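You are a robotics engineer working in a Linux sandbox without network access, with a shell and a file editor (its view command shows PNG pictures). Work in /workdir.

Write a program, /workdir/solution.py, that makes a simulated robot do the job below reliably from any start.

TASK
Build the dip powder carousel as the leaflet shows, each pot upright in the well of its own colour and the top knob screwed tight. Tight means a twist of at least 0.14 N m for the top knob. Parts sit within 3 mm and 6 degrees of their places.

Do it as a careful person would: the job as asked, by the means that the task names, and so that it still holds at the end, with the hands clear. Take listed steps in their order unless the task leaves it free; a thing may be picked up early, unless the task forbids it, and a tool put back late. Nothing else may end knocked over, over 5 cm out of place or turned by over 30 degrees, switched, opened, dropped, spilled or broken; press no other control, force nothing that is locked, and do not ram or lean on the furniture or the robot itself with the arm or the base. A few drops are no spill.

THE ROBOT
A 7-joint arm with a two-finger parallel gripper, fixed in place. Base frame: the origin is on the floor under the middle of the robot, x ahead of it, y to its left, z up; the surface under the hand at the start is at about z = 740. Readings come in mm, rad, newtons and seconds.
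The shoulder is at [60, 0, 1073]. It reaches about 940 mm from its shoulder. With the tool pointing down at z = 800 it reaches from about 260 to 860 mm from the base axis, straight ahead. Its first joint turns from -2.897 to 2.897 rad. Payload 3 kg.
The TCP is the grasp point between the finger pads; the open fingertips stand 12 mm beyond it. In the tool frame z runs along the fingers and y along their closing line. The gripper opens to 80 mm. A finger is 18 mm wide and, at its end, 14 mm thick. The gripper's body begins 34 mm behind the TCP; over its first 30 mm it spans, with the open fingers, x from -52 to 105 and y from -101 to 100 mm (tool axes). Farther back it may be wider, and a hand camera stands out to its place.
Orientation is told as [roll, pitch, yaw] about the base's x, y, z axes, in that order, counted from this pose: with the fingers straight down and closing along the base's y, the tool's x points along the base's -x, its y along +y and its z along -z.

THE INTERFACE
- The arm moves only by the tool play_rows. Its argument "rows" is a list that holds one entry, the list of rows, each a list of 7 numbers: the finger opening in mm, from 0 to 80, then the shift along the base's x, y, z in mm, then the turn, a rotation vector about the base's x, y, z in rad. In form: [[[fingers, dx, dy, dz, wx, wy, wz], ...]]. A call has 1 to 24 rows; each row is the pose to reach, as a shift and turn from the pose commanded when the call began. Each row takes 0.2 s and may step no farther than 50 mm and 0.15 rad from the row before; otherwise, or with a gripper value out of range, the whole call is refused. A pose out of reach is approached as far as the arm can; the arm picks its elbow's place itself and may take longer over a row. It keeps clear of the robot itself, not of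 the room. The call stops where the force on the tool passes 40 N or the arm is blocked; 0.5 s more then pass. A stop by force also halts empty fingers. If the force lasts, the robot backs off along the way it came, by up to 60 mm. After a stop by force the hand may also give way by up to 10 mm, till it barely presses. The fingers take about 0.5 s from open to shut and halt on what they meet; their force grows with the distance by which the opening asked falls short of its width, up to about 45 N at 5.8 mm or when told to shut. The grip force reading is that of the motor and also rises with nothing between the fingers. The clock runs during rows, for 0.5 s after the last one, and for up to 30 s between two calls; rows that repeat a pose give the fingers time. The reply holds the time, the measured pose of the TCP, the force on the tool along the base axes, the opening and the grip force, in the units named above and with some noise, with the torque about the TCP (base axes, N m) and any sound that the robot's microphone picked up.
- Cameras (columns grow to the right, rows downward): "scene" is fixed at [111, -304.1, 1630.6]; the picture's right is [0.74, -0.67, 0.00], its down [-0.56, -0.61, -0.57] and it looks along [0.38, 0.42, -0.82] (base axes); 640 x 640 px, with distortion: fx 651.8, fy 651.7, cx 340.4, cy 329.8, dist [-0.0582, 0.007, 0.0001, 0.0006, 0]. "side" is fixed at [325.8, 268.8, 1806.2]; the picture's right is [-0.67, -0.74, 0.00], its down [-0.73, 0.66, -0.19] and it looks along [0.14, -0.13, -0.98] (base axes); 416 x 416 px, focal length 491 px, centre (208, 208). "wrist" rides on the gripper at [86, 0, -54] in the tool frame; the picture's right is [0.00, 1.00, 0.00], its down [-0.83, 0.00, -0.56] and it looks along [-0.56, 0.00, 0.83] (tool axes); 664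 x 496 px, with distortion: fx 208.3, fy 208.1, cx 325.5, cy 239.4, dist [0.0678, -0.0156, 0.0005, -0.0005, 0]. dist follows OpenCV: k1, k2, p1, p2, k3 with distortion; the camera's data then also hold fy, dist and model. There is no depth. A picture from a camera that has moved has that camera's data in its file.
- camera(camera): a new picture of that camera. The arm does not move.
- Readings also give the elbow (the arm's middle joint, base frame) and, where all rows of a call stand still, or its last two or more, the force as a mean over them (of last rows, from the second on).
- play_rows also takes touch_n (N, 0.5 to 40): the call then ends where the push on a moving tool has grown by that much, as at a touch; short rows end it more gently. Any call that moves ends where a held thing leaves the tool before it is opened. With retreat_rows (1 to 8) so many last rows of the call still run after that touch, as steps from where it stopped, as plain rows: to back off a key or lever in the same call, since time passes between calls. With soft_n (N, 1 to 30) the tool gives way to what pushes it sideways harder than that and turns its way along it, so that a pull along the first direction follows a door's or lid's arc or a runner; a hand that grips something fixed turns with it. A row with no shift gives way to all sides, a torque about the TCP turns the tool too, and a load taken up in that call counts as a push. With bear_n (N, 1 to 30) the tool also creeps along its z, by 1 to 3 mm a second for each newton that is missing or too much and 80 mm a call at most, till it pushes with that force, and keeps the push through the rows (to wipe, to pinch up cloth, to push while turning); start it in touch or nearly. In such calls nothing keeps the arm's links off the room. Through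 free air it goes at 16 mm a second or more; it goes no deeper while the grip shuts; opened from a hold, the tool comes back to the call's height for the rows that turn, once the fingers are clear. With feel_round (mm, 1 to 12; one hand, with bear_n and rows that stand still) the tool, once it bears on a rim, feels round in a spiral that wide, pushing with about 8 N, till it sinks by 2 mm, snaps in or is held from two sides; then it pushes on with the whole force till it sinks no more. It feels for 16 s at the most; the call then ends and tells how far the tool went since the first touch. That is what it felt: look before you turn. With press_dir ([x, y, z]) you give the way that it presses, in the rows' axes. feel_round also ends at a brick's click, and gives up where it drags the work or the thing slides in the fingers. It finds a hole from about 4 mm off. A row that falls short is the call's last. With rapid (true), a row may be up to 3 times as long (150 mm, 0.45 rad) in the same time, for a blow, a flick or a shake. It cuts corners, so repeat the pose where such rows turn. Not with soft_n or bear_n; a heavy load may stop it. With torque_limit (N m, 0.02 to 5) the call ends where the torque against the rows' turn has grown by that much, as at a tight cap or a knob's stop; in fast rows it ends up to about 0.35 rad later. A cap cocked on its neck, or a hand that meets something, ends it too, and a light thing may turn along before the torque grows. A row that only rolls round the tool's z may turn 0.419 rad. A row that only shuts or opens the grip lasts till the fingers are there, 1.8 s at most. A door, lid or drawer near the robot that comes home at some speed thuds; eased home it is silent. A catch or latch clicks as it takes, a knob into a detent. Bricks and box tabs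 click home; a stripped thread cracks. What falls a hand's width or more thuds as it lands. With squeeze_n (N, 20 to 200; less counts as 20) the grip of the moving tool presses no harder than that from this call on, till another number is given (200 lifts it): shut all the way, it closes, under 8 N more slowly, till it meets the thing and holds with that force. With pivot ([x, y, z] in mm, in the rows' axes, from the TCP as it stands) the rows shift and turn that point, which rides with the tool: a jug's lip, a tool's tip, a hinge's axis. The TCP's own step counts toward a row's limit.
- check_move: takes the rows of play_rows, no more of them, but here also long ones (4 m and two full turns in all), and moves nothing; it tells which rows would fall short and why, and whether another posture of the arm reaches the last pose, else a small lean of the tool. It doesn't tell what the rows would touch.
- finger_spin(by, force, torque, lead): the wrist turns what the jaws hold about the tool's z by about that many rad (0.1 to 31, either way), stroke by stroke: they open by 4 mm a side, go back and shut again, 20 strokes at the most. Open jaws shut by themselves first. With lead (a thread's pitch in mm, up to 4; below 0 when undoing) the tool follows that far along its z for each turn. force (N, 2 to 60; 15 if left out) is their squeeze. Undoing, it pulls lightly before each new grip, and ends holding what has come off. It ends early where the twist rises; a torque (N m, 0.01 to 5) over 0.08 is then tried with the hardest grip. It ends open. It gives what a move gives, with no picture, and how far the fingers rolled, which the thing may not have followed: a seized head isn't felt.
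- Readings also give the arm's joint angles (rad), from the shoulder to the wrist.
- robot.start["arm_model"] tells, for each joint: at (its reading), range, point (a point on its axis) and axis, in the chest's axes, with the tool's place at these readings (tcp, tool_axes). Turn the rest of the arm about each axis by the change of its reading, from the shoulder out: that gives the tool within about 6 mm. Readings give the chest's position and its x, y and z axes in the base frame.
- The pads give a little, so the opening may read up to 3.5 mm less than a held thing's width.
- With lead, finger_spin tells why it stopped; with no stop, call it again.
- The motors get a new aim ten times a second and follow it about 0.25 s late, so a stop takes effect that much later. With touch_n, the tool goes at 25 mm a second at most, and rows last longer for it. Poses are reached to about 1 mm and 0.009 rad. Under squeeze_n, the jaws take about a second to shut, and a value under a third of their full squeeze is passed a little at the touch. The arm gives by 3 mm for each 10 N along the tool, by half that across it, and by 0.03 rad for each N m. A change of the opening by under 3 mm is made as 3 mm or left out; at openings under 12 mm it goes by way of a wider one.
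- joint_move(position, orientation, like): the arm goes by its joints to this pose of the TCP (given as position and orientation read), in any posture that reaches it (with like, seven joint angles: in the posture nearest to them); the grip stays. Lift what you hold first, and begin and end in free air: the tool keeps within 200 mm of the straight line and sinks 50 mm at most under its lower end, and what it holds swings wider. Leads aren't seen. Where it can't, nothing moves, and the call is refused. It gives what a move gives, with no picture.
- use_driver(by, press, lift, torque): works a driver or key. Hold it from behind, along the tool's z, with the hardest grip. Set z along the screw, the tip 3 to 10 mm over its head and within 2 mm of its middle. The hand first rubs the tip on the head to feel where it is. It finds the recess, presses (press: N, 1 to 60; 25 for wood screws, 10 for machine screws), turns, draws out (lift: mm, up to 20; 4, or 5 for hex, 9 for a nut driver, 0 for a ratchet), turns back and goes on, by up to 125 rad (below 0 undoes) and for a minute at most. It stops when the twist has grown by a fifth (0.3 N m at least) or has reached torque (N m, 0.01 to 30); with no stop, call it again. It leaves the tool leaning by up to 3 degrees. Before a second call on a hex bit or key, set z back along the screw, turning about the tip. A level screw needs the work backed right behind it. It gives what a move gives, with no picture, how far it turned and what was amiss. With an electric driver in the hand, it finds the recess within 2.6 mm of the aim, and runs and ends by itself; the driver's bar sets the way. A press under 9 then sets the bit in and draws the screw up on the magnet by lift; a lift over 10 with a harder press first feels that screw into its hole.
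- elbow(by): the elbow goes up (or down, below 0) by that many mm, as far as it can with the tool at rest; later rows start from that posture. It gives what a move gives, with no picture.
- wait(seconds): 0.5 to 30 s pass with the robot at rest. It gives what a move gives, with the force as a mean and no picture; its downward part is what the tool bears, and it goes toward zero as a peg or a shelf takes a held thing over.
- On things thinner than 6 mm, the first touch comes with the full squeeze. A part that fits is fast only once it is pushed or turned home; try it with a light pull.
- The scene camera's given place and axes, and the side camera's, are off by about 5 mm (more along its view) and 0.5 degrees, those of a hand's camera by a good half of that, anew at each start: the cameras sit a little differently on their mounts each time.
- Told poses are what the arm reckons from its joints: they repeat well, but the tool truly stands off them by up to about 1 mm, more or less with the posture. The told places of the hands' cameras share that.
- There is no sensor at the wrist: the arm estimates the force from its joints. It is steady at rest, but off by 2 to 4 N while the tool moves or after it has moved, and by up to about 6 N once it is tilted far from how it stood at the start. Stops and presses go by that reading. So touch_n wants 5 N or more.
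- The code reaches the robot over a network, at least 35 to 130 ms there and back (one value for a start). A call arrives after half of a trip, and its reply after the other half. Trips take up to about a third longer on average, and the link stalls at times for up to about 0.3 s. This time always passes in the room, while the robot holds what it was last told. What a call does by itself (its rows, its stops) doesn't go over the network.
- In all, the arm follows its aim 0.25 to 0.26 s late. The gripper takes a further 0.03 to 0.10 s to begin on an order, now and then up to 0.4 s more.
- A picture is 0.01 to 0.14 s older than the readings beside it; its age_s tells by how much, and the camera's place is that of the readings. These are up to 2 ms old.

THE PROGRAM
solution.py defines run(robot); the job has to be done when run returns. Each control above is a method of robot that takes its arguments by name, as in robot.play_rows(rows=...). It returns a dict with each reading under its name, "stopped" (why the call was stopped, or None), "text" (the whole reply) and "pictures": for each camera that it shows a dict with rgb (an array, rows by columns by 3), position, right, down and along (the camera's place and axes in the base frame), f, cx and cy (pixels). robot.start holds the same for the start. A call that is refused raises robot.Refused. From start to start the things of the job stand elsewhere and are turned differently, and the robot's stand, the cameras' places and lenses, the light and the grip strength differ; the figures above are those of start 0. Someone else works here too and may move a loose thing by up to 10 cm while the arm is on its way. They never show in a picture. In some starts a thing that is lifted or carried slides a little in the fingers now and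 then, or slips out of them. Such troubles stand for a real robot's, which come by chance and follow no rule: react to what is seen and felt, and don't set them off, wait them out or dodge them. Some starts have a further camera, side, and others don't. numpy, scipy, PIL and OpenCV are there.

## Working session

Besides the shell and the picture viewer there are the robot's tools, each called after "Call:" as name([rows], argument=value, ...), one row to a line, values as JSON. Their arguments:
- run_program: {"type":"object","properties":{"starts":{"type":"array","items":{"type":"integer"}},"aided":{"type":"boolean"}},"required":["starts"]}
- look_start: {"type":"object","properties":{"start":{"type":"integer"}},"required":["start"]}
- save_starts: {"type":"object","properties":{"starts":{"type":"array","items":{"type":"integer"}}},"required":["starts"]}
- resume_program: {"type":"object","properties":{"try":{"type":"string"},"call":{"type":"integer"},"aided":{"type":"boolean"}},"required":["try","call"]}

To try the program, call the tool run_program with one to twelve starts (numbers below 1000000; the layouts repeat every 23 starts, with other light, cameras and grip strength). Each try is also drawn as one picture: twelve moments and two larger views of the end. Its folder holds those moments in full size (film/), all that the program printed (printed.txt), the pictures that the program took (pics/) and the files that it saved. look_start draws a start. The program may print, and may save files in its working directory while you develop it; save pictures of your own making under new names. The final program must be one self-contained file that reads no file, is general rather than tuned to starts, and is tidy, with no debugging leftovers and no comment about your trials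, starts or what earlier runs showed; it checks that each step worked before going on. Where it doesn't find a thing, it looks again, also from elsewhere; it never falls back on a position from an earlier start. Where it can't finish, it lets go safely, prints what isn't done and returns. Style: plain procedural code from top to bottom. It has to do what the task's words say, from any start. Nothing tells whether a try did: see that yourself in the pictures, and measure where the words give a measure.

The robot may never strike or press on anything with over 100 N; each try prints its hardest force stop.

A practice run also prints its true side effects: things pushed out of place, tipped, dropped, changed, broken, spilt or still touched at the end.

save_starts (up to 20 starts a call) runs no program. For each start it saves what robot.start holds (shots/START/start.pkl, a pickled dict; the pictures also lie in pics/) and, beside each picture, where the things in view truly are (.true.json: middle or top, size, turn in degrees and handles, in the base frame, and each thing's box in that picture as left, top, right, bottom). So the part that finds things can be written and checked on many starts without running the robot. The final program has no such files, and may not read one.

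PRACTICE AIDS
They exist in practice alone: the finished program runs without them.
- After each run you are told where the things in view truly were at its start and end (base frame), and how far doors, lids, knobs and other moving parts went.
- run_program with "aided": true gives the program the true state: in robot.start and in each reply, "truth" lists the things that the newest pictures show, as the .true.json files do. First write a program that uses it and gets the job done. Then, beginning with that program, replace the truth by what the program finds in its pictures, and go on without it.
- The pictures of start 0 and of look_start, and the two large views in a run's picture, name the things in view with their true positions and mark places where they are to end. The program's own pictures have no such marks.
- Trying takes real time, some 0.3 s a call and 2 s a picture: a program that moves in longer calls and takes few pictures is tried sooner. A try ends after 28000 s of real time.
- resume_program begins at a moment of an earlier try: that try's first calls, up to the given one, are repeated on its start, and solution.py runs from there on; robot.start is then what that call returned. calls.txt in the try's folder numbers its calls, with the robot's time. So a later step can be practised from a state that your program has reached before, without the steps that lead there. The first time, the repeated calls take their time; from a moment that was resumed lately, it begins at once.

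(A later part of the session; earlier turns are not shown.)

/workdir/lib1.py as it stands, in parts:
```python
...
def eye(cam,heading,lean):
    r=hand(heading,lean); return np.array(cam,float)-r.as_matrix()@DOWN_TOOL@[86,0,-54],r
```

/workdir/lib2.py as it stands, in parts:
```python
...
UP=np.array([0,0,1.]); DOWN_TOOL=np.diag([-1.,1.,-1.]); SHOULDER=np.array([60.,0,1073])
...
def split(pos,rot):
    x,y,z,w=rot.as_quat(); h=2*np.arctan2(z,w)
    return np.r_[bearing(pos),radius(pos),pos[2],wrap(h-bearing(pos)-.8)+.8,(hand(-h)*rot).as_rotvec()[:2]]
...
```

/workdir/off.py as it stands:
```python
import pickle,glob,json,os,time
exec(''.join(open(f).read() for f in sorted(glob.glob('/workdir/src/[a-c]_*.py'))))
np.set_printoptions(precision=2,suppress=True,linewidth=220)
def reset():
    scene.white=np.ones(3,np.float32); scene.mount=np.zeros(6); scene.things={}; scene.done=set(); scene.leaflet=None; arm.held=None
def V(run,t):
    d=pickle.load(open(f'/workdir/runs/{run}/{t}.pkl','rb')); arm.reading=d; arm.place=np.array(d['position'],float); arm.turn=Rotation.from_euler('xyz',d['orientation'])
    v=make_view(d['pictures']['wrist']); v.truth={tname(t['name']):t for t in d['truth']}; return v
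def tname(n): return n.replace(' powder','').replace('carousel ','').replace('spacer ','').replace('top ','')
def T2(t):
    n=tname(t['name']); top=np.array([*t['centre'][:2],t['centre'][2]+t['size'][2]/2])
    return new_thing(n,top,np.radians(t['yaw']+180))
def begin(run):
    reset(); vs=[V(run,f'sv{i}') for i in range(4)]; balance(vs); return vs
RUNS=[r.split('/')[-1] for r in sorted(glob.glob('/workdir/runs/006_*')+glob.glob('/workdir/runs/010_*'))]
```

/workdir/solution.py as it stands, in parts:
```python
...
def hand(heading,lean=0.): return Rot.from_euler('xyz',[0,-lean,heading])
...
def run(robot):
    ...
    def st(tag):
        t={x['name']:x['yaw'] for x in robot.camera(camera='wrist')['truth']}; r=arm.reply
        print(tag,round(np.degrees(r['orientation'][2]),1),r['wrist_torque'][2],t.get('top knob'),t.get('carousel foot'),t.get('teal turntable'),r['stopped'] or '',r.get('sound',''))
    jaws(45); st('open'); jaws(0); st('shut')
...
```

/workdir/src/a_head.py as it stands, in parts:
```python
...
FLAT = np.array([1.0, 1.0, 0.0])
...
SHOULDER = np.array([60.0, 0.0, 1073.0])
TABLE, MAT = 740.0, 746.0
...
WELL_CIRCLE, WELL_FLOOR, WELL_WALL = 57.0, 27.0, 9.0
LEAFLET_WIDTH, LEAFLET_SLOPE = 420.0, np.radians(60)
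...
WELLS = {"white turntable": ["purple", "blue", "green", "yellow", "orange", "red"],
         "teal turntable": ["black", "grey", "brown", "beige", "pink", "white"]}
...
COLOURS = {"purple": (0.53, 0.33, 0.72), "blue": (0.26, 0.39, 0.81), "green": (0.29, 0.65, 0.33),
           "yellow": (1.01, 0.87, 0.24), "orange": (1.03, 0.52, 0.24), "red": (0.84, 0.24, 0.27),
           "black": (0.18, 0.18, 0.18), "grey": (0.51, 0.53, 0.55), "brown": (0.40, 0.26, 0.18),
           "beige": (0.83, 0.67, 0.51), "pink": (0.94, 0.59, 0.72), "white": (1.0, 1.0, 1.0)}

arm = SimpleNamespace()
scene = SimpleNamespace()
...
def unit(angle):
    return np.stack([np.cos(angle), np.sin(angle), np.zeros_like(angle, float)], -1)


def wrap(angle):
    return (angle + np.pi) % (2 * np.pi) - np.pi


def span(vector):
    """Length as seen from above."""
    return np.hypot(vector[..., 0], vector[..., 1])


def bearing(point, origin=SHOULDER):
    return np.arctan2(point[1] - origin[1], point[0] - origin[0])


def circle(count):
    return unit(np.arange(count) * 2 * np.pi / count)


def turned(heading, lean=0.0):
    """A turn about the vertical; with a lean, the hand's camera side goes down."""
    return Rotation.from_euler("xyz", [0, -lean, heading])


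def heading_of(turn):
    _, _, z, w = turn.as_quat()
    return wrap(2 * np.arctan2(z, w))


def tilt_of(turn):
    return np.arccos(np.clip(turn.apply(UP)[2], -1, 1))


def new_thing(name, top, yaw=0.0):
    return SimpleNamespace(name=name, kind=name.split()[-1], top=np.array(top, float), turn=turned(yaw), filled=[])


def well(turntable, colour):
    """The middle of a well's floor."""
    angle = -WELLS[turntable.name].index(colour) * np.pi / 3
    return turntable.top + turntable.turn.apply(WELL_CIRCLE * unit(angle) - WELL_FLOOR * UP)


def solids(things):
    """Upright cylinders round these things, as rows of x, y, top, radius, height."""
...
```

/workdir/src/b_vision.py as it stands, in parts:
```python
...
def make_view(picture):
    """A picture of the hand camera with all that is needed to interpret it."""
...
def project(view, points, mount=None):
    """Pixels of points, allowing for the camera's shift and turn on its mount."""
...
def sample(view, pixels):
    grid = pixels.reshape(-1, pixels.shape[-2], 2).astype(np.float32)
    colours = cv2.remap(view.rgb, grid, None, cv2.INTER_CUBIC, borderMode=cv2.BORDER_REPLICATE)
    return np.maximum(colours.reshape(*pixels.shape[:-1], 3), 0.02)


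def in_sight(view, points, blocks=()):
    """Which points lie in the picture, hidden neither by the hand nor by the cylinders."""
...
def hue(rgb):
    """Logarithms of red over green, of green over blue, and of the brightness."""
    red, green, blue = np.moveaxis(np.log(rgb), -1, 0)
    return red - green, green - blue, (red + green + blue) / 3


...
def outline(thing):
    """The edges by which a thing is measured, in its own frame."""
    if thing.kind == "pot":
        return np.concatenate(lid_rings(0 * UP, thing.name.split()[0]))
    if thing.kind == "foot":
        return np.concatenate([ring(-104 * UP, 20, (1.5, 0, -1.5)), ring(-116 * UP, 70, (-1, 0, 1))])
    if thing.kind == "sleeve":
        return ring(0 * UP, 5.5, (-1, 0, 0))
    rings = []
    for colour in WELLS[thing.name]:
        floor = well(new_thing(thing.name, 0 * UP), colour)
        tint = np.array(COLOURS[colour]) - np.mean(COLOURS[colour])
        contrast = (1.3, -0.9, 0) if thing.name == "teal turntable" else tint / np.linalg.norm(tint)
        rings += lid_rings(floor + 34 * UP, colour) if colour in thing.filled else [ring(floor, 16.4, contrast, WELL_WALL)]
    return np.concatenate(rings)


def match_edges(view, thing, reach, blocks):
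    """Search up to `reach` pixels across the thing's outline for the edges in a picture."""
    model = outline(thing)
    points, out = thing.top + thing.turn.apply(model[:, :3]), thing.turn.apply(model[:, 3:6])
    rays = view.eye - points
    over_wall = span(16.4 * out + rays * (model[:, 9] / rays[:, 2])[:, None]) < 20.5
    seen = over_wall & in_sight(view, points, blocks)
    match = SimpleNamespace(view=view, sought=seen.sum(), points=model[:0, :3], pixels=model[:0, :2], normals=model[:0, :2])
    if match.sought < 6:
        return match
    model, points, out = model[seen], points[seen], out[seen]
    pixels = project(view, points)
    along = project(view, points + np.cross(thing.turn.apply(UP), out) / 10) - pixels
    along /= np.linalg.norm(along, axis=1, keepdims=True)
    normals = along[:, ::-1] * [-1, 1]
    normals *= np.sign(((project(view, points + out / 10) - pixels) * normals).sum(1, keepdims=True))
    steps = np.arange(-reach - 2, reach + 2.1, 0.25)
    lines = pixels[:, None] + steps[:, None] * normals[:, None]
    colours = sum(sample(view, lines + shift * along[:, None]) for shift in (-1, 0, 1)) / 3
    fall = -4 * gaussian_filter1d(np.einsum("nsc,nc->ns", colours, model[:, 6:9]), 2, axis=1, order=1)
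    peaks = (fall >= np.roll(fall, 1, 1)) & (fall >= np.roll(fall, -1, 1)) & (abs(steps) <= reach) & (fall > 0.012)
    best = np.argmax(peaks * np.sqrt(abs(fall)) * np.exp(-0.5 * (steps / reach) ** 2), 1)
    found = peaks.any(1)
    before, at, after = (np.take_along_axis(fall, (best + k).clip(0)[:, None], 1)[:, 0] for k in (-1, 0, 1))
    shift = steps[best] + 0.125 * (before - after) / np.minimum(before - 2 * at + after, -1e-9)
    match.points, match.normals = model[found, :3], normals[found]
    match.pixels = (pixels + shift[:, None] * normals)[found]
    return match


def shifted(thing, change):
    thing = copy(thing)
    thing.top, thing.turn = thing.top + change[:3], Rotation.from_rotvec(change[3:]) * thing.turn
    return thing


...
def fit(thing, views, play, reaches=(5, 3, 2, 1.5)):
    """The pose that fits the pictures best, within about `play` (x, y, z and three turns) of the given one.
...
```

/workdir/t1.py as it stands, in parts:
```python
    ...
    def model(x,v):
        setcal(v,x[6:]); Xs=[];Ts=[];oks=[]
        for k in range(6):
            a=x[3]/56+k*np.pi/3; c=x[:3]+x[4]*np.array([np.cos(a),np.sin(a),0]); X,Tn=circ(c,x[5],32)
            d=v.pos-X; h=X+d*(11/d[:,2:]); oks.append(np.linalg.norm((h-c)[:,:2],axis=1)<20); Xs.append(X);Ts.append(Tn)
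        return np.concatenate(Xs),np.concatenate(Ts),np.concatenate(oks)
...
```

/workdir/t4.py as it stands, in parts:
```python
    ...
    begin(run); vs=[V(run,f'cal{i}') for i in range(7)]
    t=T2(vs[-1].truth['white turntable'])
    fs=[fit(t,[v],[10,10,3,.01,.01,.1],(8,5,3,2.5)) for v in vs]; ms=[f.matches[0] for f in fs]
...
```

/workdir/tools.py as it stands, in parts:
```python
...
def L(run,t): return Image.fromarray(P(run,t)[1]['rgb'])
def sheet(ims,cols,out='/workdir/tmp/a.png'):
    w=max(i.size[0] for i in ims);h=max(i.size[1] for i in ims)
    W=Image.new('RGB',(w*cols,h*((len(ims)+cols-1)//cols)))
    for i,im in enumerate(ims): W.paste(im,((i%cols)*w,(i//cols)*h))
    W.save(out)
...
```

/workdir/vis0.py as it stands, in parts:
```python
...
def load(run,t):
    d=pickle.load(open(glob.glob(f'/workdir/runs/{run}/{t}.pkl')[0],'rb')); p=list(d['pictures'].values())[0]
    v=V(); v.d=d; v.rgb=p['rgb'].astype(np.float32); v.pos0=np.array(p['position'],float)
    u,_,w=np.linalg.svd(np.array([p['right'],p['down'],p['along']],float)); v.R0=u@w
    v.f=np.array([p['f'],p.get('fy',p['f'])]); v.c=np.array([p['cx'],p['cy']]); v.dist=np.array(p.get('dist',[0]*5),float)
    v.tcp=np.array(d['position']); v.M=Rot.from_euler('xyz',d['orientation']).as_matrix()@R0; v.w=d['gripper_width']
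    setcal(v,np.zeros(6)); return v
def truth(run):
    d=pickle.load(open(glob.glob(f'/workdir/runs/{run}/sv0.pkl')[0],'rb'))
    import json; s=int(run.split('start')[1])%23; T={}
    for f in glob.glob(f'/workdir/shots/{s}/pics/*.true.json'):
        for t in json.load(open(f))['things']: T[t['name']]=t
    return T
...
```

```bash
cd /workdir && sed -i 's/ring(floor, 16.4, contrast, WELL_WALL)/ring(floor + 0.7 * UP, 15.75, contrast, WELL_WALL)/; s/span(16.4 \* out/span(15.75 * out/' src/b_vision.py && cat > src/c_find.py <<'EOF'


# ---------------------------------------------------------------- finding things

def ground(middle, half, step, height):
    """A level grid of points; rows run along x and columns along y."""
    ticks = np.arange(-half, half + 1, step)
    return np.stack(np.broadcast_arrays(middle[0] + ticks[:, None], middle[1] + ticks, height), -1)


def moved_by(image, offset):
    """The image as read `offset` cells farther on."""
    matrix = np.array([[1, 0, -offset[1]], [0, 1, -offset[0]]], np.float32)
    return cv2.warpAffine(image.astype(np.float32), matrix, image.shape[::-1], borderMode=cv2.BORDER_REPLICATE)


def band_mean(image, inner, outer):
    """The mean round each cell between two radii, given in cells."""
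    radii = span(ground(UP, int(outer) + 1, 1, 0))
    kernel = ((radii >= inner) & (radii <= outer)).astype(np.float32)
    return cv2.filter2D(image.astype(np.float32), -1, kernel / kernel.sum())


def summits(score, grid, least, apart):
    """Places and scores of the local maxima, best first."""
    tops = (score == maximum_filter(score, apart)) & (score > least)
    order = np.argsort(-score[tops])
    return list(zip(grid[tops][order], score[tops][order]))


def in_work_zone(points):
    return (span(points - SHOULDER) > 220) & (span(points - SHOULDER) < 960)


def pooled(views, grid, measure, blocks=()):
    """A measure of colour on a grid, averaged over the views that see each point, and their number."""
    seen = np.array([in_sight(view, grid, blocks) & (span(grid - view.eye) < 1.5 * (view.eye - grid)[..., 2]) for view in views])
    values = np.array([measure(*hue(sample(view, project(view, grid)))) for view in views])
    return (values * seen).sum(0) / np.maximum(seen.sum(0), 1), seen.sum(0)


def is_pale(rg, gb, light):
    return (abs(rg - 0.02) < 0.08) & (abs(gb - 0.03) < 0.11) & (light > -1.1)


def is_teal(rg, gb, light):
    return (rg < -0.3) & (abs(gb) < 0.2)


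def is_plum(rg, gb, light):
    return (abs(rg - 0.11) < 0.11) & (abs(gb + 0.13) < 0.13) & (light < -0.7)


def is_copper(rg, gb, light):
    return np.clip((rg - 0.5 * gb - 0.07) / 0.05, 0, 1) * (gb > 0.04) * (rg < 0.65)


def best_fit(guesses, views, play):
    fits = [fit(guess, views, play, (8, 5, 3, 2, 1.5)) for guess in guesses]
    return max((thing for thing in fits if thing.support > 0.5), key=lambda thing: thing.support, default=None)


def large_discs(views, measure, radius, height):
    grid = ground(SHOULDER + [400, 200, 0], 800, 4, height)
    share, count = pooled(views, grid, measure)
    score = band_mean(share, 0, radius / 4) - band_mean(share, radius / 4 + 2, radius / 4 + 6)
    return [place for place, _ in summits(score * in_work_zone(grid), grid, 0.25, 25)[:3]]


def find_foot(views):
    guesses = [new_thing("foot", place * FLAT + (TABLE + 124) * UP) for place in large_discs(views, is_plum, 70, TABLE + 10)]
    return best_fit(guesses, views, [15, 15, 1, 0.005, 0.005, 0.005])


def turned_to_wells(turntable, views):
    """The turntable with the turn at which its wells show their colours best."""
    colours = WELLS[turntable.name]
    angles = np.arange(72) * np.pi / 36
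    points = turntable.top - WELL_FLOOR * UP + WELL_CIRCLE * unit(angles[:, None] - np.arange(6) * np.pi / 3)
    points[:, [colour in turntable.filled for colour in colours], 2] += 34
    wanted = np.stack(hue(0.75 * np.array([COLOURS[colour] for colour in colours])), -1)
    score = 0
    for view in views:
        gaps = np.linalg.norm((np.stack(hue(sample(view, project(view, points))), -1) - wanted) * [1, 1, 0.3], axis=-1)
        score = score + (np.exp(-gaps / 0.3) * in_sight(view, points)).sum(1)
    turntable = copy(turntable)
    turntable.turn = turned(angles[np.argmax(gaussian_filter1d(score, 2, mode="wrap"))])
    return turntable


def find_turntable(name, views):
    places = large_discs(views, is_teal if name == "teal turntable" else is_pale, 82, TABLE + 8)
    guesses = [turned_to_wells(new_thing(name, place * FLAT + (TABLE + 32) * UP), views) for place in places]
    return best_fit(guesses, views, [15, 15, 3, 0.02, 0.02, 0.2])


def lid_places(view):
    """Where a picture shows a pale ring of a lid's size."""
    grid = ground(view.eye, int(1.3 * (view.eye[2] - TABLE)), 2, TABLE + 37)
    pale = np.log(sample(view, project(view, grid)).min(-1))
    falls = [np.maximum(moved_by(pale, 8.3 * out), moved_by(pale, 9.5 * out)) - moved_by(pale, 12.5 * out) for out in circle(12)]
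    score = np.sort(falls, axis=0)[1:5].mean(0) * in_sight(view, grid) * in_work_zone(grid)
    return summits(score, grid, 0.1, 13)


def colour_gaps(pot, views):
    """How far the lid is from each of the colours, in the picture with the least glare on it."""
    tints = []
    for view in views:
        disc, rim = (pot.top + pot.turn.apply(radius * circle(16)) for radius in (8, 18.2))
        if in_sight(view, rim).mean() > 0.7:
            disc, rim = (np.median(sample(view, project(view, points)), 0) for points in (disc, rim))
            tints.append(disc / rim.mean())
    if not tints:
        return dict.fromkeys(COLOURS, 9.0)
    tint = np.array(hue(min(tints, key=np.prod)))
    glares = np.array([0, 0.02, 0.05, 0.1, 0.2])[:, None]
    gaps = {}
    for name, colour in COLOURS.items():
        shown = np.stack(hue(((1 - glares) * np.array(colour) ** 2.2 + glares) ** (1 / 2.2)), -1)
        gaps[name] = (np.linalg.norm((shown - tint) * [1, 1, 0.4], axis=1) + glares[:, 0]).min()
    return gaps


def measure_pot(guess, views):
    """A pot stands on the table, on the mat, or tilted on the mat's edge."""
    starts = [shifted(guess, np.r_[0, 0, level + 34 - guess.top[2], 0, 0, 0]) for level in (TABLE, MAT)]
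    return best_fit(starts, views, [8, 8, 4, 0.2, 0.2, 0.001])


def find_pots(views, names):
    pots = []
    large = [thing for thing in scene.things.values() if thing.kind in ("turntable", "foot")]
    for place, _ in sorted(sum(map(lid_places, views), []), key=lambda summit: -summit[1])[:100]:
        if all(span(place - other.top) > (25 if other.kind == "pot" else 80) for other in pots + large):
            near = sorted((view for view in views if in_sight(view, place)), key=lambda view: span(view.eye - place))[:3]
            guess = new_thing("pot", place)
            if colour_gaps(guess, near)["white"] < 0.15:
                guess.name = "white pot"
            pot = measure_pot(guess, near) if len(near) > 1 else None
            if pot and abs(pot.top[2] - TABLE - 37) < 9:
                pots.append(pot)
    gaps = np.array([[colour_gaps(pot, views)[name.split()[0]] for name in names] for pot in pots]).reshape(len(pots), len(names))
    named = []
    for row, column in zip(*linear_sum_assignment(np.minimum(gaps, 0.5))):
        pots[row].name, pots[row].gap = names[column], gaps[row, column]
        named += [pots[row]] if gaps[row, column] < 0.3 else []
    return named


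def copper_places(views, middle, half, step):
    """Small copper things that stand on the table or the mat."""
    grid = ground(middle, half, step, TABLE + 17)
    others = [thing for thing in scene.things.values() if thing.kind not in ("sleeve", "knob")]
    blocks = solids(others) + [0, 0, 2, 2, 12]
    share, count = pooled(views, grid, is_copper, blocks)
    for x, y, _, radius, _ in blocks:
        share[span(grid - [x, y, 0]) < radius] = 0
    score = band_mean(share, 0, 13 / step) - 2 * band_mean(share, 22 / step, 30 / step)
    return summits(cv2.GaussianBlur(score, (0, 0), 2 / step) * in_work_zone(grid), grid, 0.2, int(30 / step))


def find_leaflet(views):
    """The middle of the leaflet's lower edge, and the direction in which it leans away."""
    grid = ground(SHOULDER + [400, 200, 0], 800, 5, TABLE)
    share, count = pooled(views, grid, is_pale, solids(scene.things.values()))
    best, leaflet = 0.3, None
    for angle in scene.middle + np.radians(np.arange(-70, 71, 2)):
        matrix = cv2.getRotationMatrix2D((160, 160), -np.degrees(angle), 1)
        paper = cv2.warpAffine(share.astype(np.float32), matrix, share.shape)
        strip, end = cv2.blur(paper, (int(LEAFLET_WIDTH / 5), 6)), cv2.blur(paper, (8, 6))
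        score = moved_by(strip, (3, 0)) - moved_by(strip, (-3, 0))
        score -= (moved_by(end, (3, 47)) + moved_by(end, (3, -47))) / 4
        if score.max() > best:
            cell = np.unravel_index(score.argmax(), score.shape)
            best = score.max()
            leaflet = SimpleNamespace(foot=grid[160, 160] + turned(angle).apply(grid[cell] - grid[160, 160]), away=unit(angle), score=best)
    return leaflet
EOF
cat > t5.py <<'EOF'
from off import *
import sys
for run in RUNS:
    vs=begin(run); T={}
    for v in vs: T.update(v.truth)
    scene.middle=bearing(vs[1].eye); t0=time.time(); out=[]
    for th in [find_foot(vs),find_turntable('white turntable',vs),find_turntable('teal turntable',vs)]:
        if th is None: out.append('MISS'); continue
        scene.things[th.name]=th; t=T2(T[th.name]); out.append(f"{span(th.top-t.top):.0f}/{th.support:.2f}"+(f"/{np.degrees(wrap(heading_of(th.turn)-heading_of(t.turn))):.0f}" if th.kind!='foot' else ''))
    t1=time.time(); pots=find_pots(vs,[c+' pot' for c in COLOURS]); t2=time.time()
    for p in pots: scene.things[p.name]=p
    e=[(span(p.top-T2(T[p.name]).top),p.top[2]-T2(T[p.name]).top[2],np.degrees(tilt_of(p.turn))-T[p.name]['tilt'],p.support,p.gap) for p in pots if p.name in T]; e=np.array(e)
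    cp=copper_places(vs,SHOULDER+[400,200,0],800,2); t3=time.time(); lf=find_leaflet(vs)
    print(run[:3],run[9:],*out,len(pots),[c for c in COLOURS if c+' pot' not in scene.things],'max',abs(e).max(0)[[0,1,2,4]],'sup',e[:,3].min().round(2),'cu',[(round(span(p-T2(T['sleeve']).top)) if 'sleeve' in T else -1,round(float(s),2)) for p,s in cp[:4]],lf and (round((lf.foot-scene.things['foot'].top)@lf.away),round(np.degrees(bearing(lf.away,UP))),round(float(lf.score),2)),np.diff([t0,t1,t2,t3,time.time()]).round())
EOF
python t5.py
```

```text
006 0 2/0.83 3/1.00/0 3/0.84/-0 10 ['orange', 'white'] max [5.63 5.82 5.41 0.1 ] sup 0.81 cu [(1, 0.74), (129, 0.74), (300, 0.42), (831, 0.3)] (185, -9, 0.69) [1. 3. 4. 1.]
006 1 3/0.88 1/1.00/-0 1/0.94/0 11 ['grey'] max [1.93 2.37 3.6  0.11] sup 0.9 cu [(658, 0.27), (406, 0.27), (371, 0.26)] (-741, 51, 0.57) [1. 3. 4. 1.]
006 11 4/0.92 2/1.00/0 3/0.86/-1 12 [] max [3.02 2.28 3.74 0.1 ] sup 0.9 cu [(145, 0.84), (8, 0.64), (697, 0.5), (564, 0.4)] (145, 38, 0.6) [1. 4. 4. 1.]
006 2 6/0.72 5/0.90/1 8/0.67/2 11 ['grey'] max [7.21 7.34 7.17 0.12] sup 0.58 cu [(61, 0.72), (628, 0.29), (524, 0.29), (437, 0.25)] (-726, 64, 0.57) [1. 6. 4. 1.]
006 4 3/0.66 MISS 3/0.74/-0 11 ['orange'] max [499.04  11.14  20.8    0.3 ] sup 0.52 cu [(59, 0.9), (532, 0.9), (4, 0.48), (391, 0.43)] (194, 6, 0.79) [1. 3. 3. 1.]
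006 5 3/0.84 4/0.99/-0 4/0.82/0 11 ['orange'] max [3.35 4.64 3.65 0.1 ] sup 0.69 cu [(325, 0.7), (4, 0.69), (562, 0.31), (563, 0.25)] (-558, 70, 0.57) [1. 3. 4. 1.]
006 6 2/0.82 2/1.00/0 2/0.82/-0 8 ['blue', 'green', 'yellow', 'black'] max [2.72 1.76 3.43 0.11] sup 0.69 cu [(6, 0.48), (431, 0.3), (471, 0.26), (466, 0.24)] (-666, 77, 0.57) [1. 3. 3. 1.]
006 9 4/0.82 3/0.87/-0 2/0.92/-0 10 ['green', 'black'] max [2.85 3.94 3.4  0.11] sup 0.77 cu [(126, 0.42), (430, 0.4), (431, 0.27), (710, 0.25)] (-694, 67, 0.58) [1. 3. 4. 1.]
010 23 2/0.68 1/1.00/1 2/0.82/0 10 ['orange', 'beige'] max [5.67 4.59 3.5  0.16] sup 0.88 cu [(129, 0.81), (2, 0.62), (359, 0.53), (254, 0.43)] (178, -10, 0.75) [1. 3. 4. 1.]
010 24 3/0.82 2/0.99/-0 2/0.80/0 12 [] max [2.3  5.48 3.22 0.15] sup 0.93 cu [(65, 0.88), (9, 0.58), (569, 0.32), (439, 0.27)] (-782, 84, 0.78) [1. 3. 4. 1.]
010 25 2/0.73 1/0.89/-0 2/0.87/-1 12 [] max [4.21 1.38 4.8  0.27] sup 0.78 cu [(57, 0.85), (2, 0.55), (441, 0.4), (559, 0.39)] (-758, 93, 0.75) [1. 5. 4. 1.]
010 26 1/0.79 2/1.00/0 3/0.85/-0 11 ['orange'] max [ 4.43  5.15 14.81  0.17] sup 0.74 cu [(98, 0.79), (3, 0.63), (449, 0.56), (215, 0.37)] (161, 42, 0.51) [1. 3. 4. 1.]
010 29 2/0.75 3/0.92/0 3/0.87/0 11 ['green'] max [5.16 6.83 4.17 0.11] sup 0.84 cu [(100, 0.8), (10, 0.51), (278, 0.46), (592, 0.42)] (-721, 100, 0.8) [1. 4. 4. 1.]
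010 31 2/0.80 2/1.00/-1 3/0.85/-0 11 ['yellow'] max [2.37 5.36 3.69 0.11] sup 0.91 cu [(110, 0.85), (9, 0.78), (528, 0.55), (270, 0.37)] (-724, 94, 0.78) [1. 4. 4. 1.]
010 32 4/0.86 2/1.00/0 3/0.83/0 11 ['green'] max [3.21 1.51 3.34 0.11] sup 0.88 cu [(133, 0.76), (7, 0.55), (553, 0.39), (299, 0.35)] (-692, 102, 0.64) [1. 4. 4. 1.]
010 33 5/0.63 3/0.86/0 3/0.66/1 11 ['orange'] max [3.35 5.1  6.61 0.11] sup 0.67 cu [(104, 0.77), (4, 0.72), (686, 0.46), (268, 0.44)] (224, 7, 0.8) [1. 4. 4. 1.]
```

```bash
cd /workdir && cat > t6.py <<'EOF'
from off import *
for s in range(12):
    st=pickle.load(open(f'shots/{s}/start.pkl','rb')); c=st['pictures']['scene']; hit=np.array(c['position'])+np.array(c['along'])*(740-c['position'][2])/c['along'][2]; a0=bearing(hit); T={}
    for f in glob.glob(f'shots/{s}/pics/*.true.json'):
        for t in json.load(open(f))['things']: T[t['name']]=np.array(t['centre'])
    P=np.array([p for n,p in T.items() if 'leaf' not in n and 'board' not in n]); b=np.array([bearing(p) for p in P])-a0; r=span(P-SHOULDER)
    print(s,len(T),round(a0,2),round(span(hit-SHOULDER)),'b',b.min().round(2),b.max().round(2),'r',r.min().round(),r.max().round(),'foot',(bearing(T['carousel foot'])-a0).round(2),span(T['carousel foot']-SHOULDER).round(), np.round(st['position']))
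ims=[]
for run in ['006_start4','010_start29','010_start33']:
    vs=begin(run); g=ground(SHOULDER+[400,200,0],800,4,757)
    c=np.stack([pooled(vs,g,m)[0] for m in (is_copper,is_pale,is_plum)],-1)
    rgb=np.stack([pooled(vs,g,lambda a,b,l,i=i:np.exp(l+[(2*a+b)/3,(b-a)/3,-(a+2*b)/3][i]))[0] for i in range(3)],-1)
    ims.append(np.concatenate([rgb,c],0))
cv2.imwrite('tmp/a.png',(np.concatenate(ims,1)[...,::-1]*255).clip(0,255))
EOF
python t6.py
```

```text
0 16 0.31 487 b -0.77 0.71 r 351.0 631.0 foot -0.2 478.0 [ 274.  488. 1077.]
1 16 0.7 546 b -0.24 0.73 r 473.0 757.0 foot 0.05 683.0 [ 378.  122. 1082.]
2 16 0.92 621 b -0.49 0.66 r 491.0 803.0 foot -0.04 671.0 [-118.  471. 1054.]
3 16 0.97 511 b -0.68 0.51 r 411.0 784.0 foot -0.27 616.0 [  -5.  449. 1013.]
4 16 0.12 476 b -0.66 0.8 r 312.0 657.0 foot -0.14 456.0 [ 494.  -88. 1034.]
5 16 1.02 554 b -0.63 0.61 r 403.0 721.0 foot -0.12 518.0 [ 171.  423. 1008.]
6 16 1.12 589 b -0.45 0.51 r 495.0 847.0 foot -0.1 612.0 [ 148.  390. 1014.]
7 16 0.89 530 b -0.58 0.54 r 427.0 734.0 foot -0.08 572.0 [ 292.  364. 1025.]
8 16 0.99 654 b -0.46 0.57 r 505.0 823.0 foot -0.05 604.0 [406. 213. 988.]
9 16 0.98 620 b -0.46 0.59 r 492.0 850.0 foot -0.06 654.0 [ -52.  442. 1088.]
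10 16 0.12 455 b -0.46 0.79 r 392.0 702.0 foot -0.0 499.0 [ 409.  260. 1081.]
11 16 1.07 601 b -0.58 0.56 r 409.0 711.0 foot -0.09 589.0 [ 184.  506. 1055.][ WARN:0@2.746] global loadsave.cpp:1063 imwrite_ Unsupported depth image for selected encoder is fallbacked to CV_8U.
```

View /workdir/tmp/a.png

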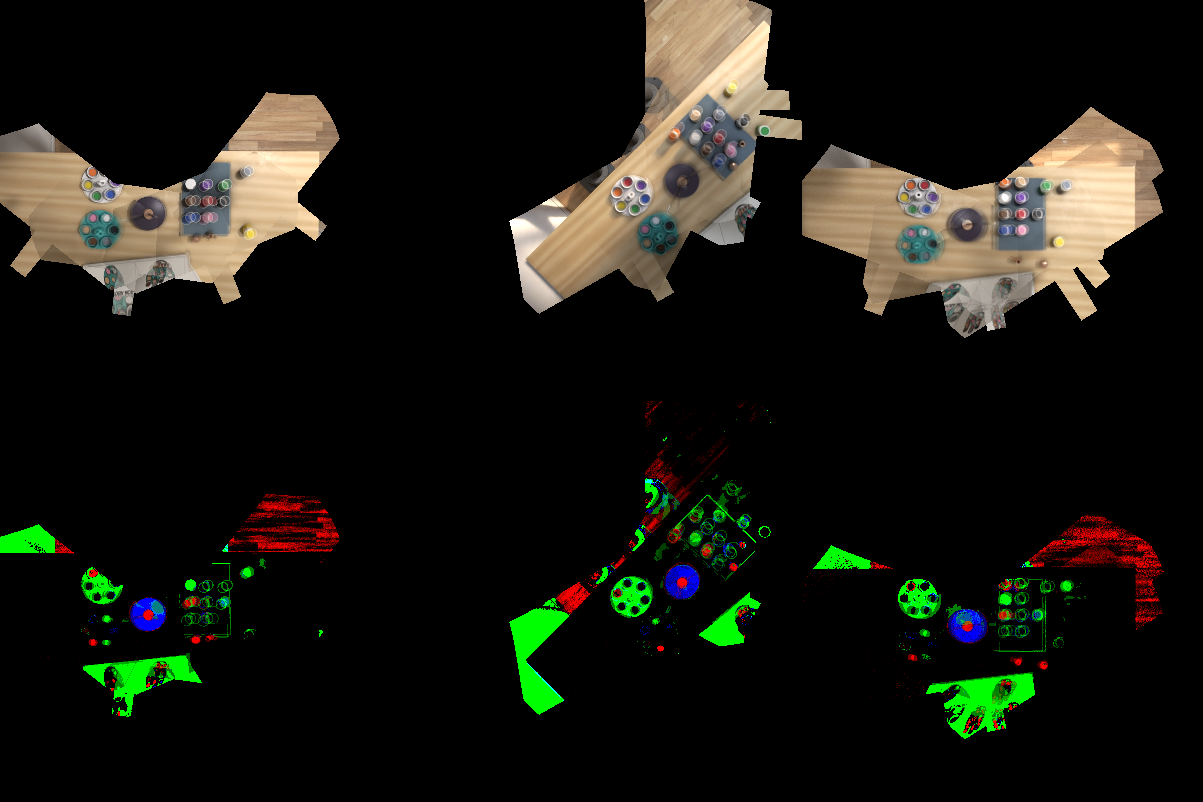

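```bash
cd /workdir && python - <<'EOF'
s=open('src/c_find.py').read()
a=s.index('def is_teal'); b=s.index('def is_plum'); s=s[:a]+'''def is_wood(rg, gb, light):
    return (abs(rg - 0.19) < 0.07) & (abs(gb - 0.3) < 0.14)


'''+s[b:]
a=s.index('def large_discs'); b=s.index('def lid_places')
s=s[:a]+'''def find_foot(views, middle, half):
    grid = ground(middle, half, 4, TABLE + 10)
    share, _ = pooled(views, grid, is_plum)
    score = (band_mean(share, 0, 17) - band_mean(share, 19, 23)) * in_work_zone(grid)
    guesses = [new_thing("foot", place + 114 * UP) for place, _ in summits(score, grid, 0.15, 25)[:3]]
    return best_fit(guesses, views, [15, 15, 1, 0.005, 0.005, 0.005])


def find_turntable(model, views, middle, half):
    """Search for a turntable at the model's height by the six colours of its wells or their pots."""
    spots = []
    for colour in WELLS[model.name]:
        grid = ground(middle, half, 4, well(model, colour)[2] + 34 * (colour in model.filled))
        wanted = hue(0.75 * np.array(COLOURS[colour]))
        share, _ = pooled(views, grid, lambda rg, gb, light: np.exp(
            -((rg - wanted[0]) / 0.25) ** 2 - ((gb - wanted[1]) / 0.25) ** 2 - ((light - wanted[2]) / 0.8) ** 2))
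        spots.append(band_mean(share, 0, 3) - band_mean(share, 5, 7))
    yaws = np.arange(48) * np.pi / 24
    scores = np.array([sum(moved_by(spot, WELL_CIRCLE / 4 * unit(yaw - index * np.pi / 3)) for index, spot in enumerate(spots))
                       for yaw in yaws])
    guesses = []
    for place, score in summits(scores.max(0) * in_work_zone(grid), grid, 0.6, 9)[:3]:
        yaw = yaws[scores[:, np.all(grid == place, -1)].argmax()]
        guesses.append(new_thing(model.name, place * FLAT + model.top * UP, yaw))
        guesses[-1].filled = model.filled
    return best_fit(guesses, views, [15, 15, 2, 0.02, 0.02, 0.2])


'''+s[b:]
s=s.replace("    fits = [fit(guess, views, play, (8, 5, 3, 2, 1.5)) for guess in guesses]",
"""    fits = [fit(guess, nearest(views, guess.top), play, (8, 5, 3, 2, 1.5)) for guess in guesses]""")
s=s.replace("def best_fit(",'''def nearest(views, place):
    return sorted(views, key=lambda view: span(view.eye - place) + 500 * ~in_sight(view, place))[:3]


def best_fit(''')
s=s.replace("""            near = sorted((view for view in views if in_sight(view, place)), key=lambda view: span(view.eye - place))[:3]
""","").replace("colour_gaps(guess, near)","colour_gaps(guess, nearest(views, place))").replace("measure_pot(guess, near) if len(near) > 1 else None","measure_pot(guess, views)")
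open('src/c_find.py','w').write(s)
EOF
cat > src/d_move.py <<'EOF'


# ---------------------------------------------------------------- moving

def require(condition, trouble):
    if not condition:
        raise RuntimeError(trouble)


def read(reply):
    """Take in the readings of a call; notice if a held thing is gone."""
    arm.reading, arm.place = reply, np.array(reply["position"], float)
    arm.turn = Rotation.from_euler("xyz", reply["orientation"])
    if arm.held and not grips(arm.held.kind):
        arm.held = None
        raise RuntimeError("it slipped out of the fingers")


def grips(kind):
    return abs(arm.reading["gripper_width"] - GRIP[kind].width) < 2.2 and arm.reading["grip_force"] > 4


def held_thing():
    thing = copy(arm.held)
    thing.top, thing.turn = arm.place + arm.turn.apply(thing.top), arm.turn * thing.turn
    return thing


def look():
    return make_view(arm.robot.camera(camera="wrist")["pictures"]["wrist"])


def play(poses, **options):
    """Run through hand poses; False if something stopped the hand."""
    for first in range(0, len(poses), 24):
        rows = [[arm.opening, *(place - arm.place), *(turn * arm.turn.inv()).as_rotvec()] for place, turn in poses[first:first + 24]]
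        read(arm.robot.play_rows(rows=[np.array(rows).tolist()], **options))
        require("out of reach" not in arm.reading["text"], "the arm fell short")
        if arm.reading["stopped"]:
            return False
    return True


def polar(place, turn, usual_twist):
    """A hand pose as bearing, distance, height, the wrist's twist and two tilts."""
    twist = wrap(heading_of(turn) - bearing(place) - usual_twist) + usual_twist
    tilts = (turned(-heading_of(turn)) * turn).as_rotvec()[:2]
    return np.r_[bearing(place), span(place - SHOULDER), place[2], twist, tilts]


def glide(place, turn, step=42, **options):
    """Move to a pose along an arc round the shoulder, so that the wrist stays within its range."""
    start, end = polar(arm.place, arm.turn, -arm.reading["joint angles"][6]), polar(place, turn, 0.8)
    way = end - start
    length = np.linalg.norm([way[0] * max(start[1], end[1]), way[1], way[2]])
    count = int(max(length / step, (abs(way[0] + way[3]) + np.linalg.norm(way[4:])) / 0.12)) + 1
    poses = []
    for share in np.minimum(np.arange(1, count + 3) / count, 1):
        angle, distance, height, twist, *tilts = start + share * way
        poses.append((SHOULDER * FLAT + distance * unit(angle) + height * UP, turned(angle + twist) * Rotation.from_rotvec([*tilts, 0])))
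    return play(poses, **options)


def settle(place, turn):
    for _ in range(2):
        if np.linalg.norm(place - arm.place) > 0.4 or (turn * arm.turn.inv()).magnitude() > 0.006:
            require(glide(place, turn, 3), "the hand is blocked")


def creep(place, turn, step=5):
    """Move slowly; False if the hand or its load touches something."""
    return glide(place, turn, step, touch_n=7)


def approach(place, turn):
    require(creep(place, turn), "something is in the way")
    settle(place, turn)


def at_height(place, height):
    return place * FLAT + height * UP


def rise():
    if arm.place[2] < CLEAR_HEIGHT - 5:
        require(glide(at_height(arm.place, CLEAR_HEIGHT), arm.turn, 20), "the hand is caught")


def travel(place, turn):
    """Go to a pose above everything, swinging round at the smaller distance to keep off the leaflet."""
    rise()
    distances = span(arm.place - SHOULDER), span(place - SHOULDER)
    if max(distances) > 700 and abs(bearing(place) - bearing(arm.place)) > 0.2:
        inward = distances[0] > distances[1]
        corner = at_height(SHOULDER + min(*distances, 700) * unit(bearing(arm.place if inward else place)), max(arm.place[2], place[2]))
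        require(glide(corner, arm.turn if inward else turn), "the way is blocked")
    require(glide(place, turn), "the way is blocked")


def set_fingers(opening, **options):
    arm.opening = opening
    play([(arm.place, arm.turn)] * 3, **options)


# ---------------------------------------------------------------- room for the hand

def reachable(place, turn):
    fingers = turn.apply(-UP)
    wrist = place - 210 * fingers - SHOULDER
    outward = wrist - (wrist @ fingers) * fingers
    in_range = -1.8 < polar(place, turn, 0.8)[3] < 3.35
    return in_range and span(place - SHOULDER) > 240 and np.linalg.norm(wrist - 88 * outward / np.linalg.norm(outward)) < 710


def hand_points(opening):
    """Points on the hand's hull in the frame of its pose: fingers, body, the box on its back and the camera."""
    half = opening / 2
    boxes = [(-25, 25, 0, 102, 34, 100), (25, 56, 0, 35, 46, 90), (-105, -25, 0, 26, 37, 90), (-118, -105, 0, 26, 60, 90),
             (-9, 9, half, half + 14, -12, 7), (-10, 10, half + 3, half + 20, 12, 18), (-11, 11, half + 6, half + 26, 22, 34)]
    points = []
    for x0, x1, y0, y1, z0, z1 in boxes:
        xs, ys = (np.linspace(low, high, int((high - low) / 7) + 2) for low, high in ((x0, x1), (y0, y1)))
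        points += [(x, side * y, z) for x in xs for y in ys for side in (-1, 1)
                   for z in (np.linspace(z0, z1, 4) if x in (x0, x1) or y == y1 else [z0])]
    return np.array(points)


def clearance(points, name):
    """The least distance of points from all things but the named one, the leaflet and the table."""
    blocks = solids(thing for thing in scene.things.values() if thing.name != name)
    beside = span(points[:, None] - blocks[:, :3]) - blocks[:, 3]
    gap = np.maximum(beside, points[:, None, 2] - blocks[:, 2]).min(initial=99)
    offset = points - scene.leaflet.foot
    off_face = offset[:, 2] * np.cos(LEAFLET_SLOPE) - offset @ scene.leaflet.away * np.sin(LEAFLET_SLOPE)
    off_end = abs(offset @ np.cross(UP, scene.leaflet.away)) - LEAFLET_WIDTH / 2
    return min(gap, np.maximum(off_face - 10, off_end - 25).min(), 4 * (points[:, 2].min() - TABLE))


def roomiest(poses, opening, name):
    """Of (place, turn, cost, ...) tuples, the reachable one with the most room for the least cost, or None."""
    hull = hand_points(opening)
    rated = []
    for pose in poses:
        place, turn, cost = pose[:3]
        if reachable(place, turn) and reachable(at_height(place, CLEAR_HEIGHT), turn):
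            room = clearance(place + turn.apply(hull), name)
            rated += [(min(room, 10) - cost, pose)] if room > 1 else []
    return max(rated, key=lambda entry: entry[0], default=(0, None))[1]
EOF
cat > src/e_job.py <<'EOF'


# ---------------------------------------------------------------- keeping track of the things

def look_around():
    views = []
    inner, outer = scene.distance - 130, min(scene.distance + 80, 650)
    for angle, distance, lean in [(a, inner, -0.2) for a in (-0.65, -0.22, 0.22, 0.65)] + [(a, outer, -0.05) for a in (0.7, 0.42, 0.14, -0.14, -0.45)]:
        angle += scene.middle
        travel(at_height(SHOULDER + (distance + 80) * unit(angle), 1020), turned(angle, lean))
        views.append(look())
    return views
EOF
python - <<'EOF'
s=open('/workdir/src/a_head.py').read()
s=s.replace('''arm = SimpleNamespace()''','''# How each kind is gripped: depth of the TCP under its top, finger opening before and during the grip,
# the width that the fingers then read, and the most force. The pots break in a hard grip.
GRIP = {"turntable": SimpleNamespace(depth=3, open=46, shut=0, width=25.4, force=200),
        "pot": SimpleNamespace(depth=7, open=50, shut=35.5, width=38.6, force=20),
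        "sleeve": SimpleNamespace(depth=3, open=44, shut=0, width=21.0, force=200),
        "knob": SimpleNamespace(depth=3, open=50, shut=0, width=28.8, force=200)}
CLEAR_HEIGHT = 915.0

arm = SimpleNamespace()''')
open('/workdir/src/a_head.py','w').write(s)
EOF
cat > dev_collect.py <<'EOF'

import pickle
_look=look; _n=[0]
def look():
    r=arm.robot.camera(camera="wrist"); pickle.dump({**arm.reading,**r},open(f'sv{_n[0]}.pkl','wb')); _n[0]+=1
    return make_view(r["pictures"]["wrist"])
def run(robot):
    arm.robot,arm.held,arm.opening=robot,None,80; read(robot.start)
    scene.white=np.ones(3,np.float32); scene.mount=np.zeros(6)
    c=robot.start['pictures']['scene']; hit=c['position']+np.array(c['along'])*(TABLE-c['position'][2])/c['along'][2]
    scene.middle,scene.distance=bearing(hit),span(hit-SHOULDER)
    look_around()
    for a,z in [(-1.3,960),(-.4,850),(.5,915),(1.4,850),(2.3,960)]:
        p=np.array([t for t in robot.camera(camera='scene')['truth']+robot.start['truth'] if t['name']=='white turntable'][0]['centre'])
        travel(at_height(p,max(z,915)),turned(bearing(p)+a))
        if z<900: creep(at_height(p,z),arm.turn)
        look()
    print(arm.reading['joint angles'])
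EOF
cat src/[a-e]_*.py dev_collect.py > solution.py
```

```text
(no output)
```

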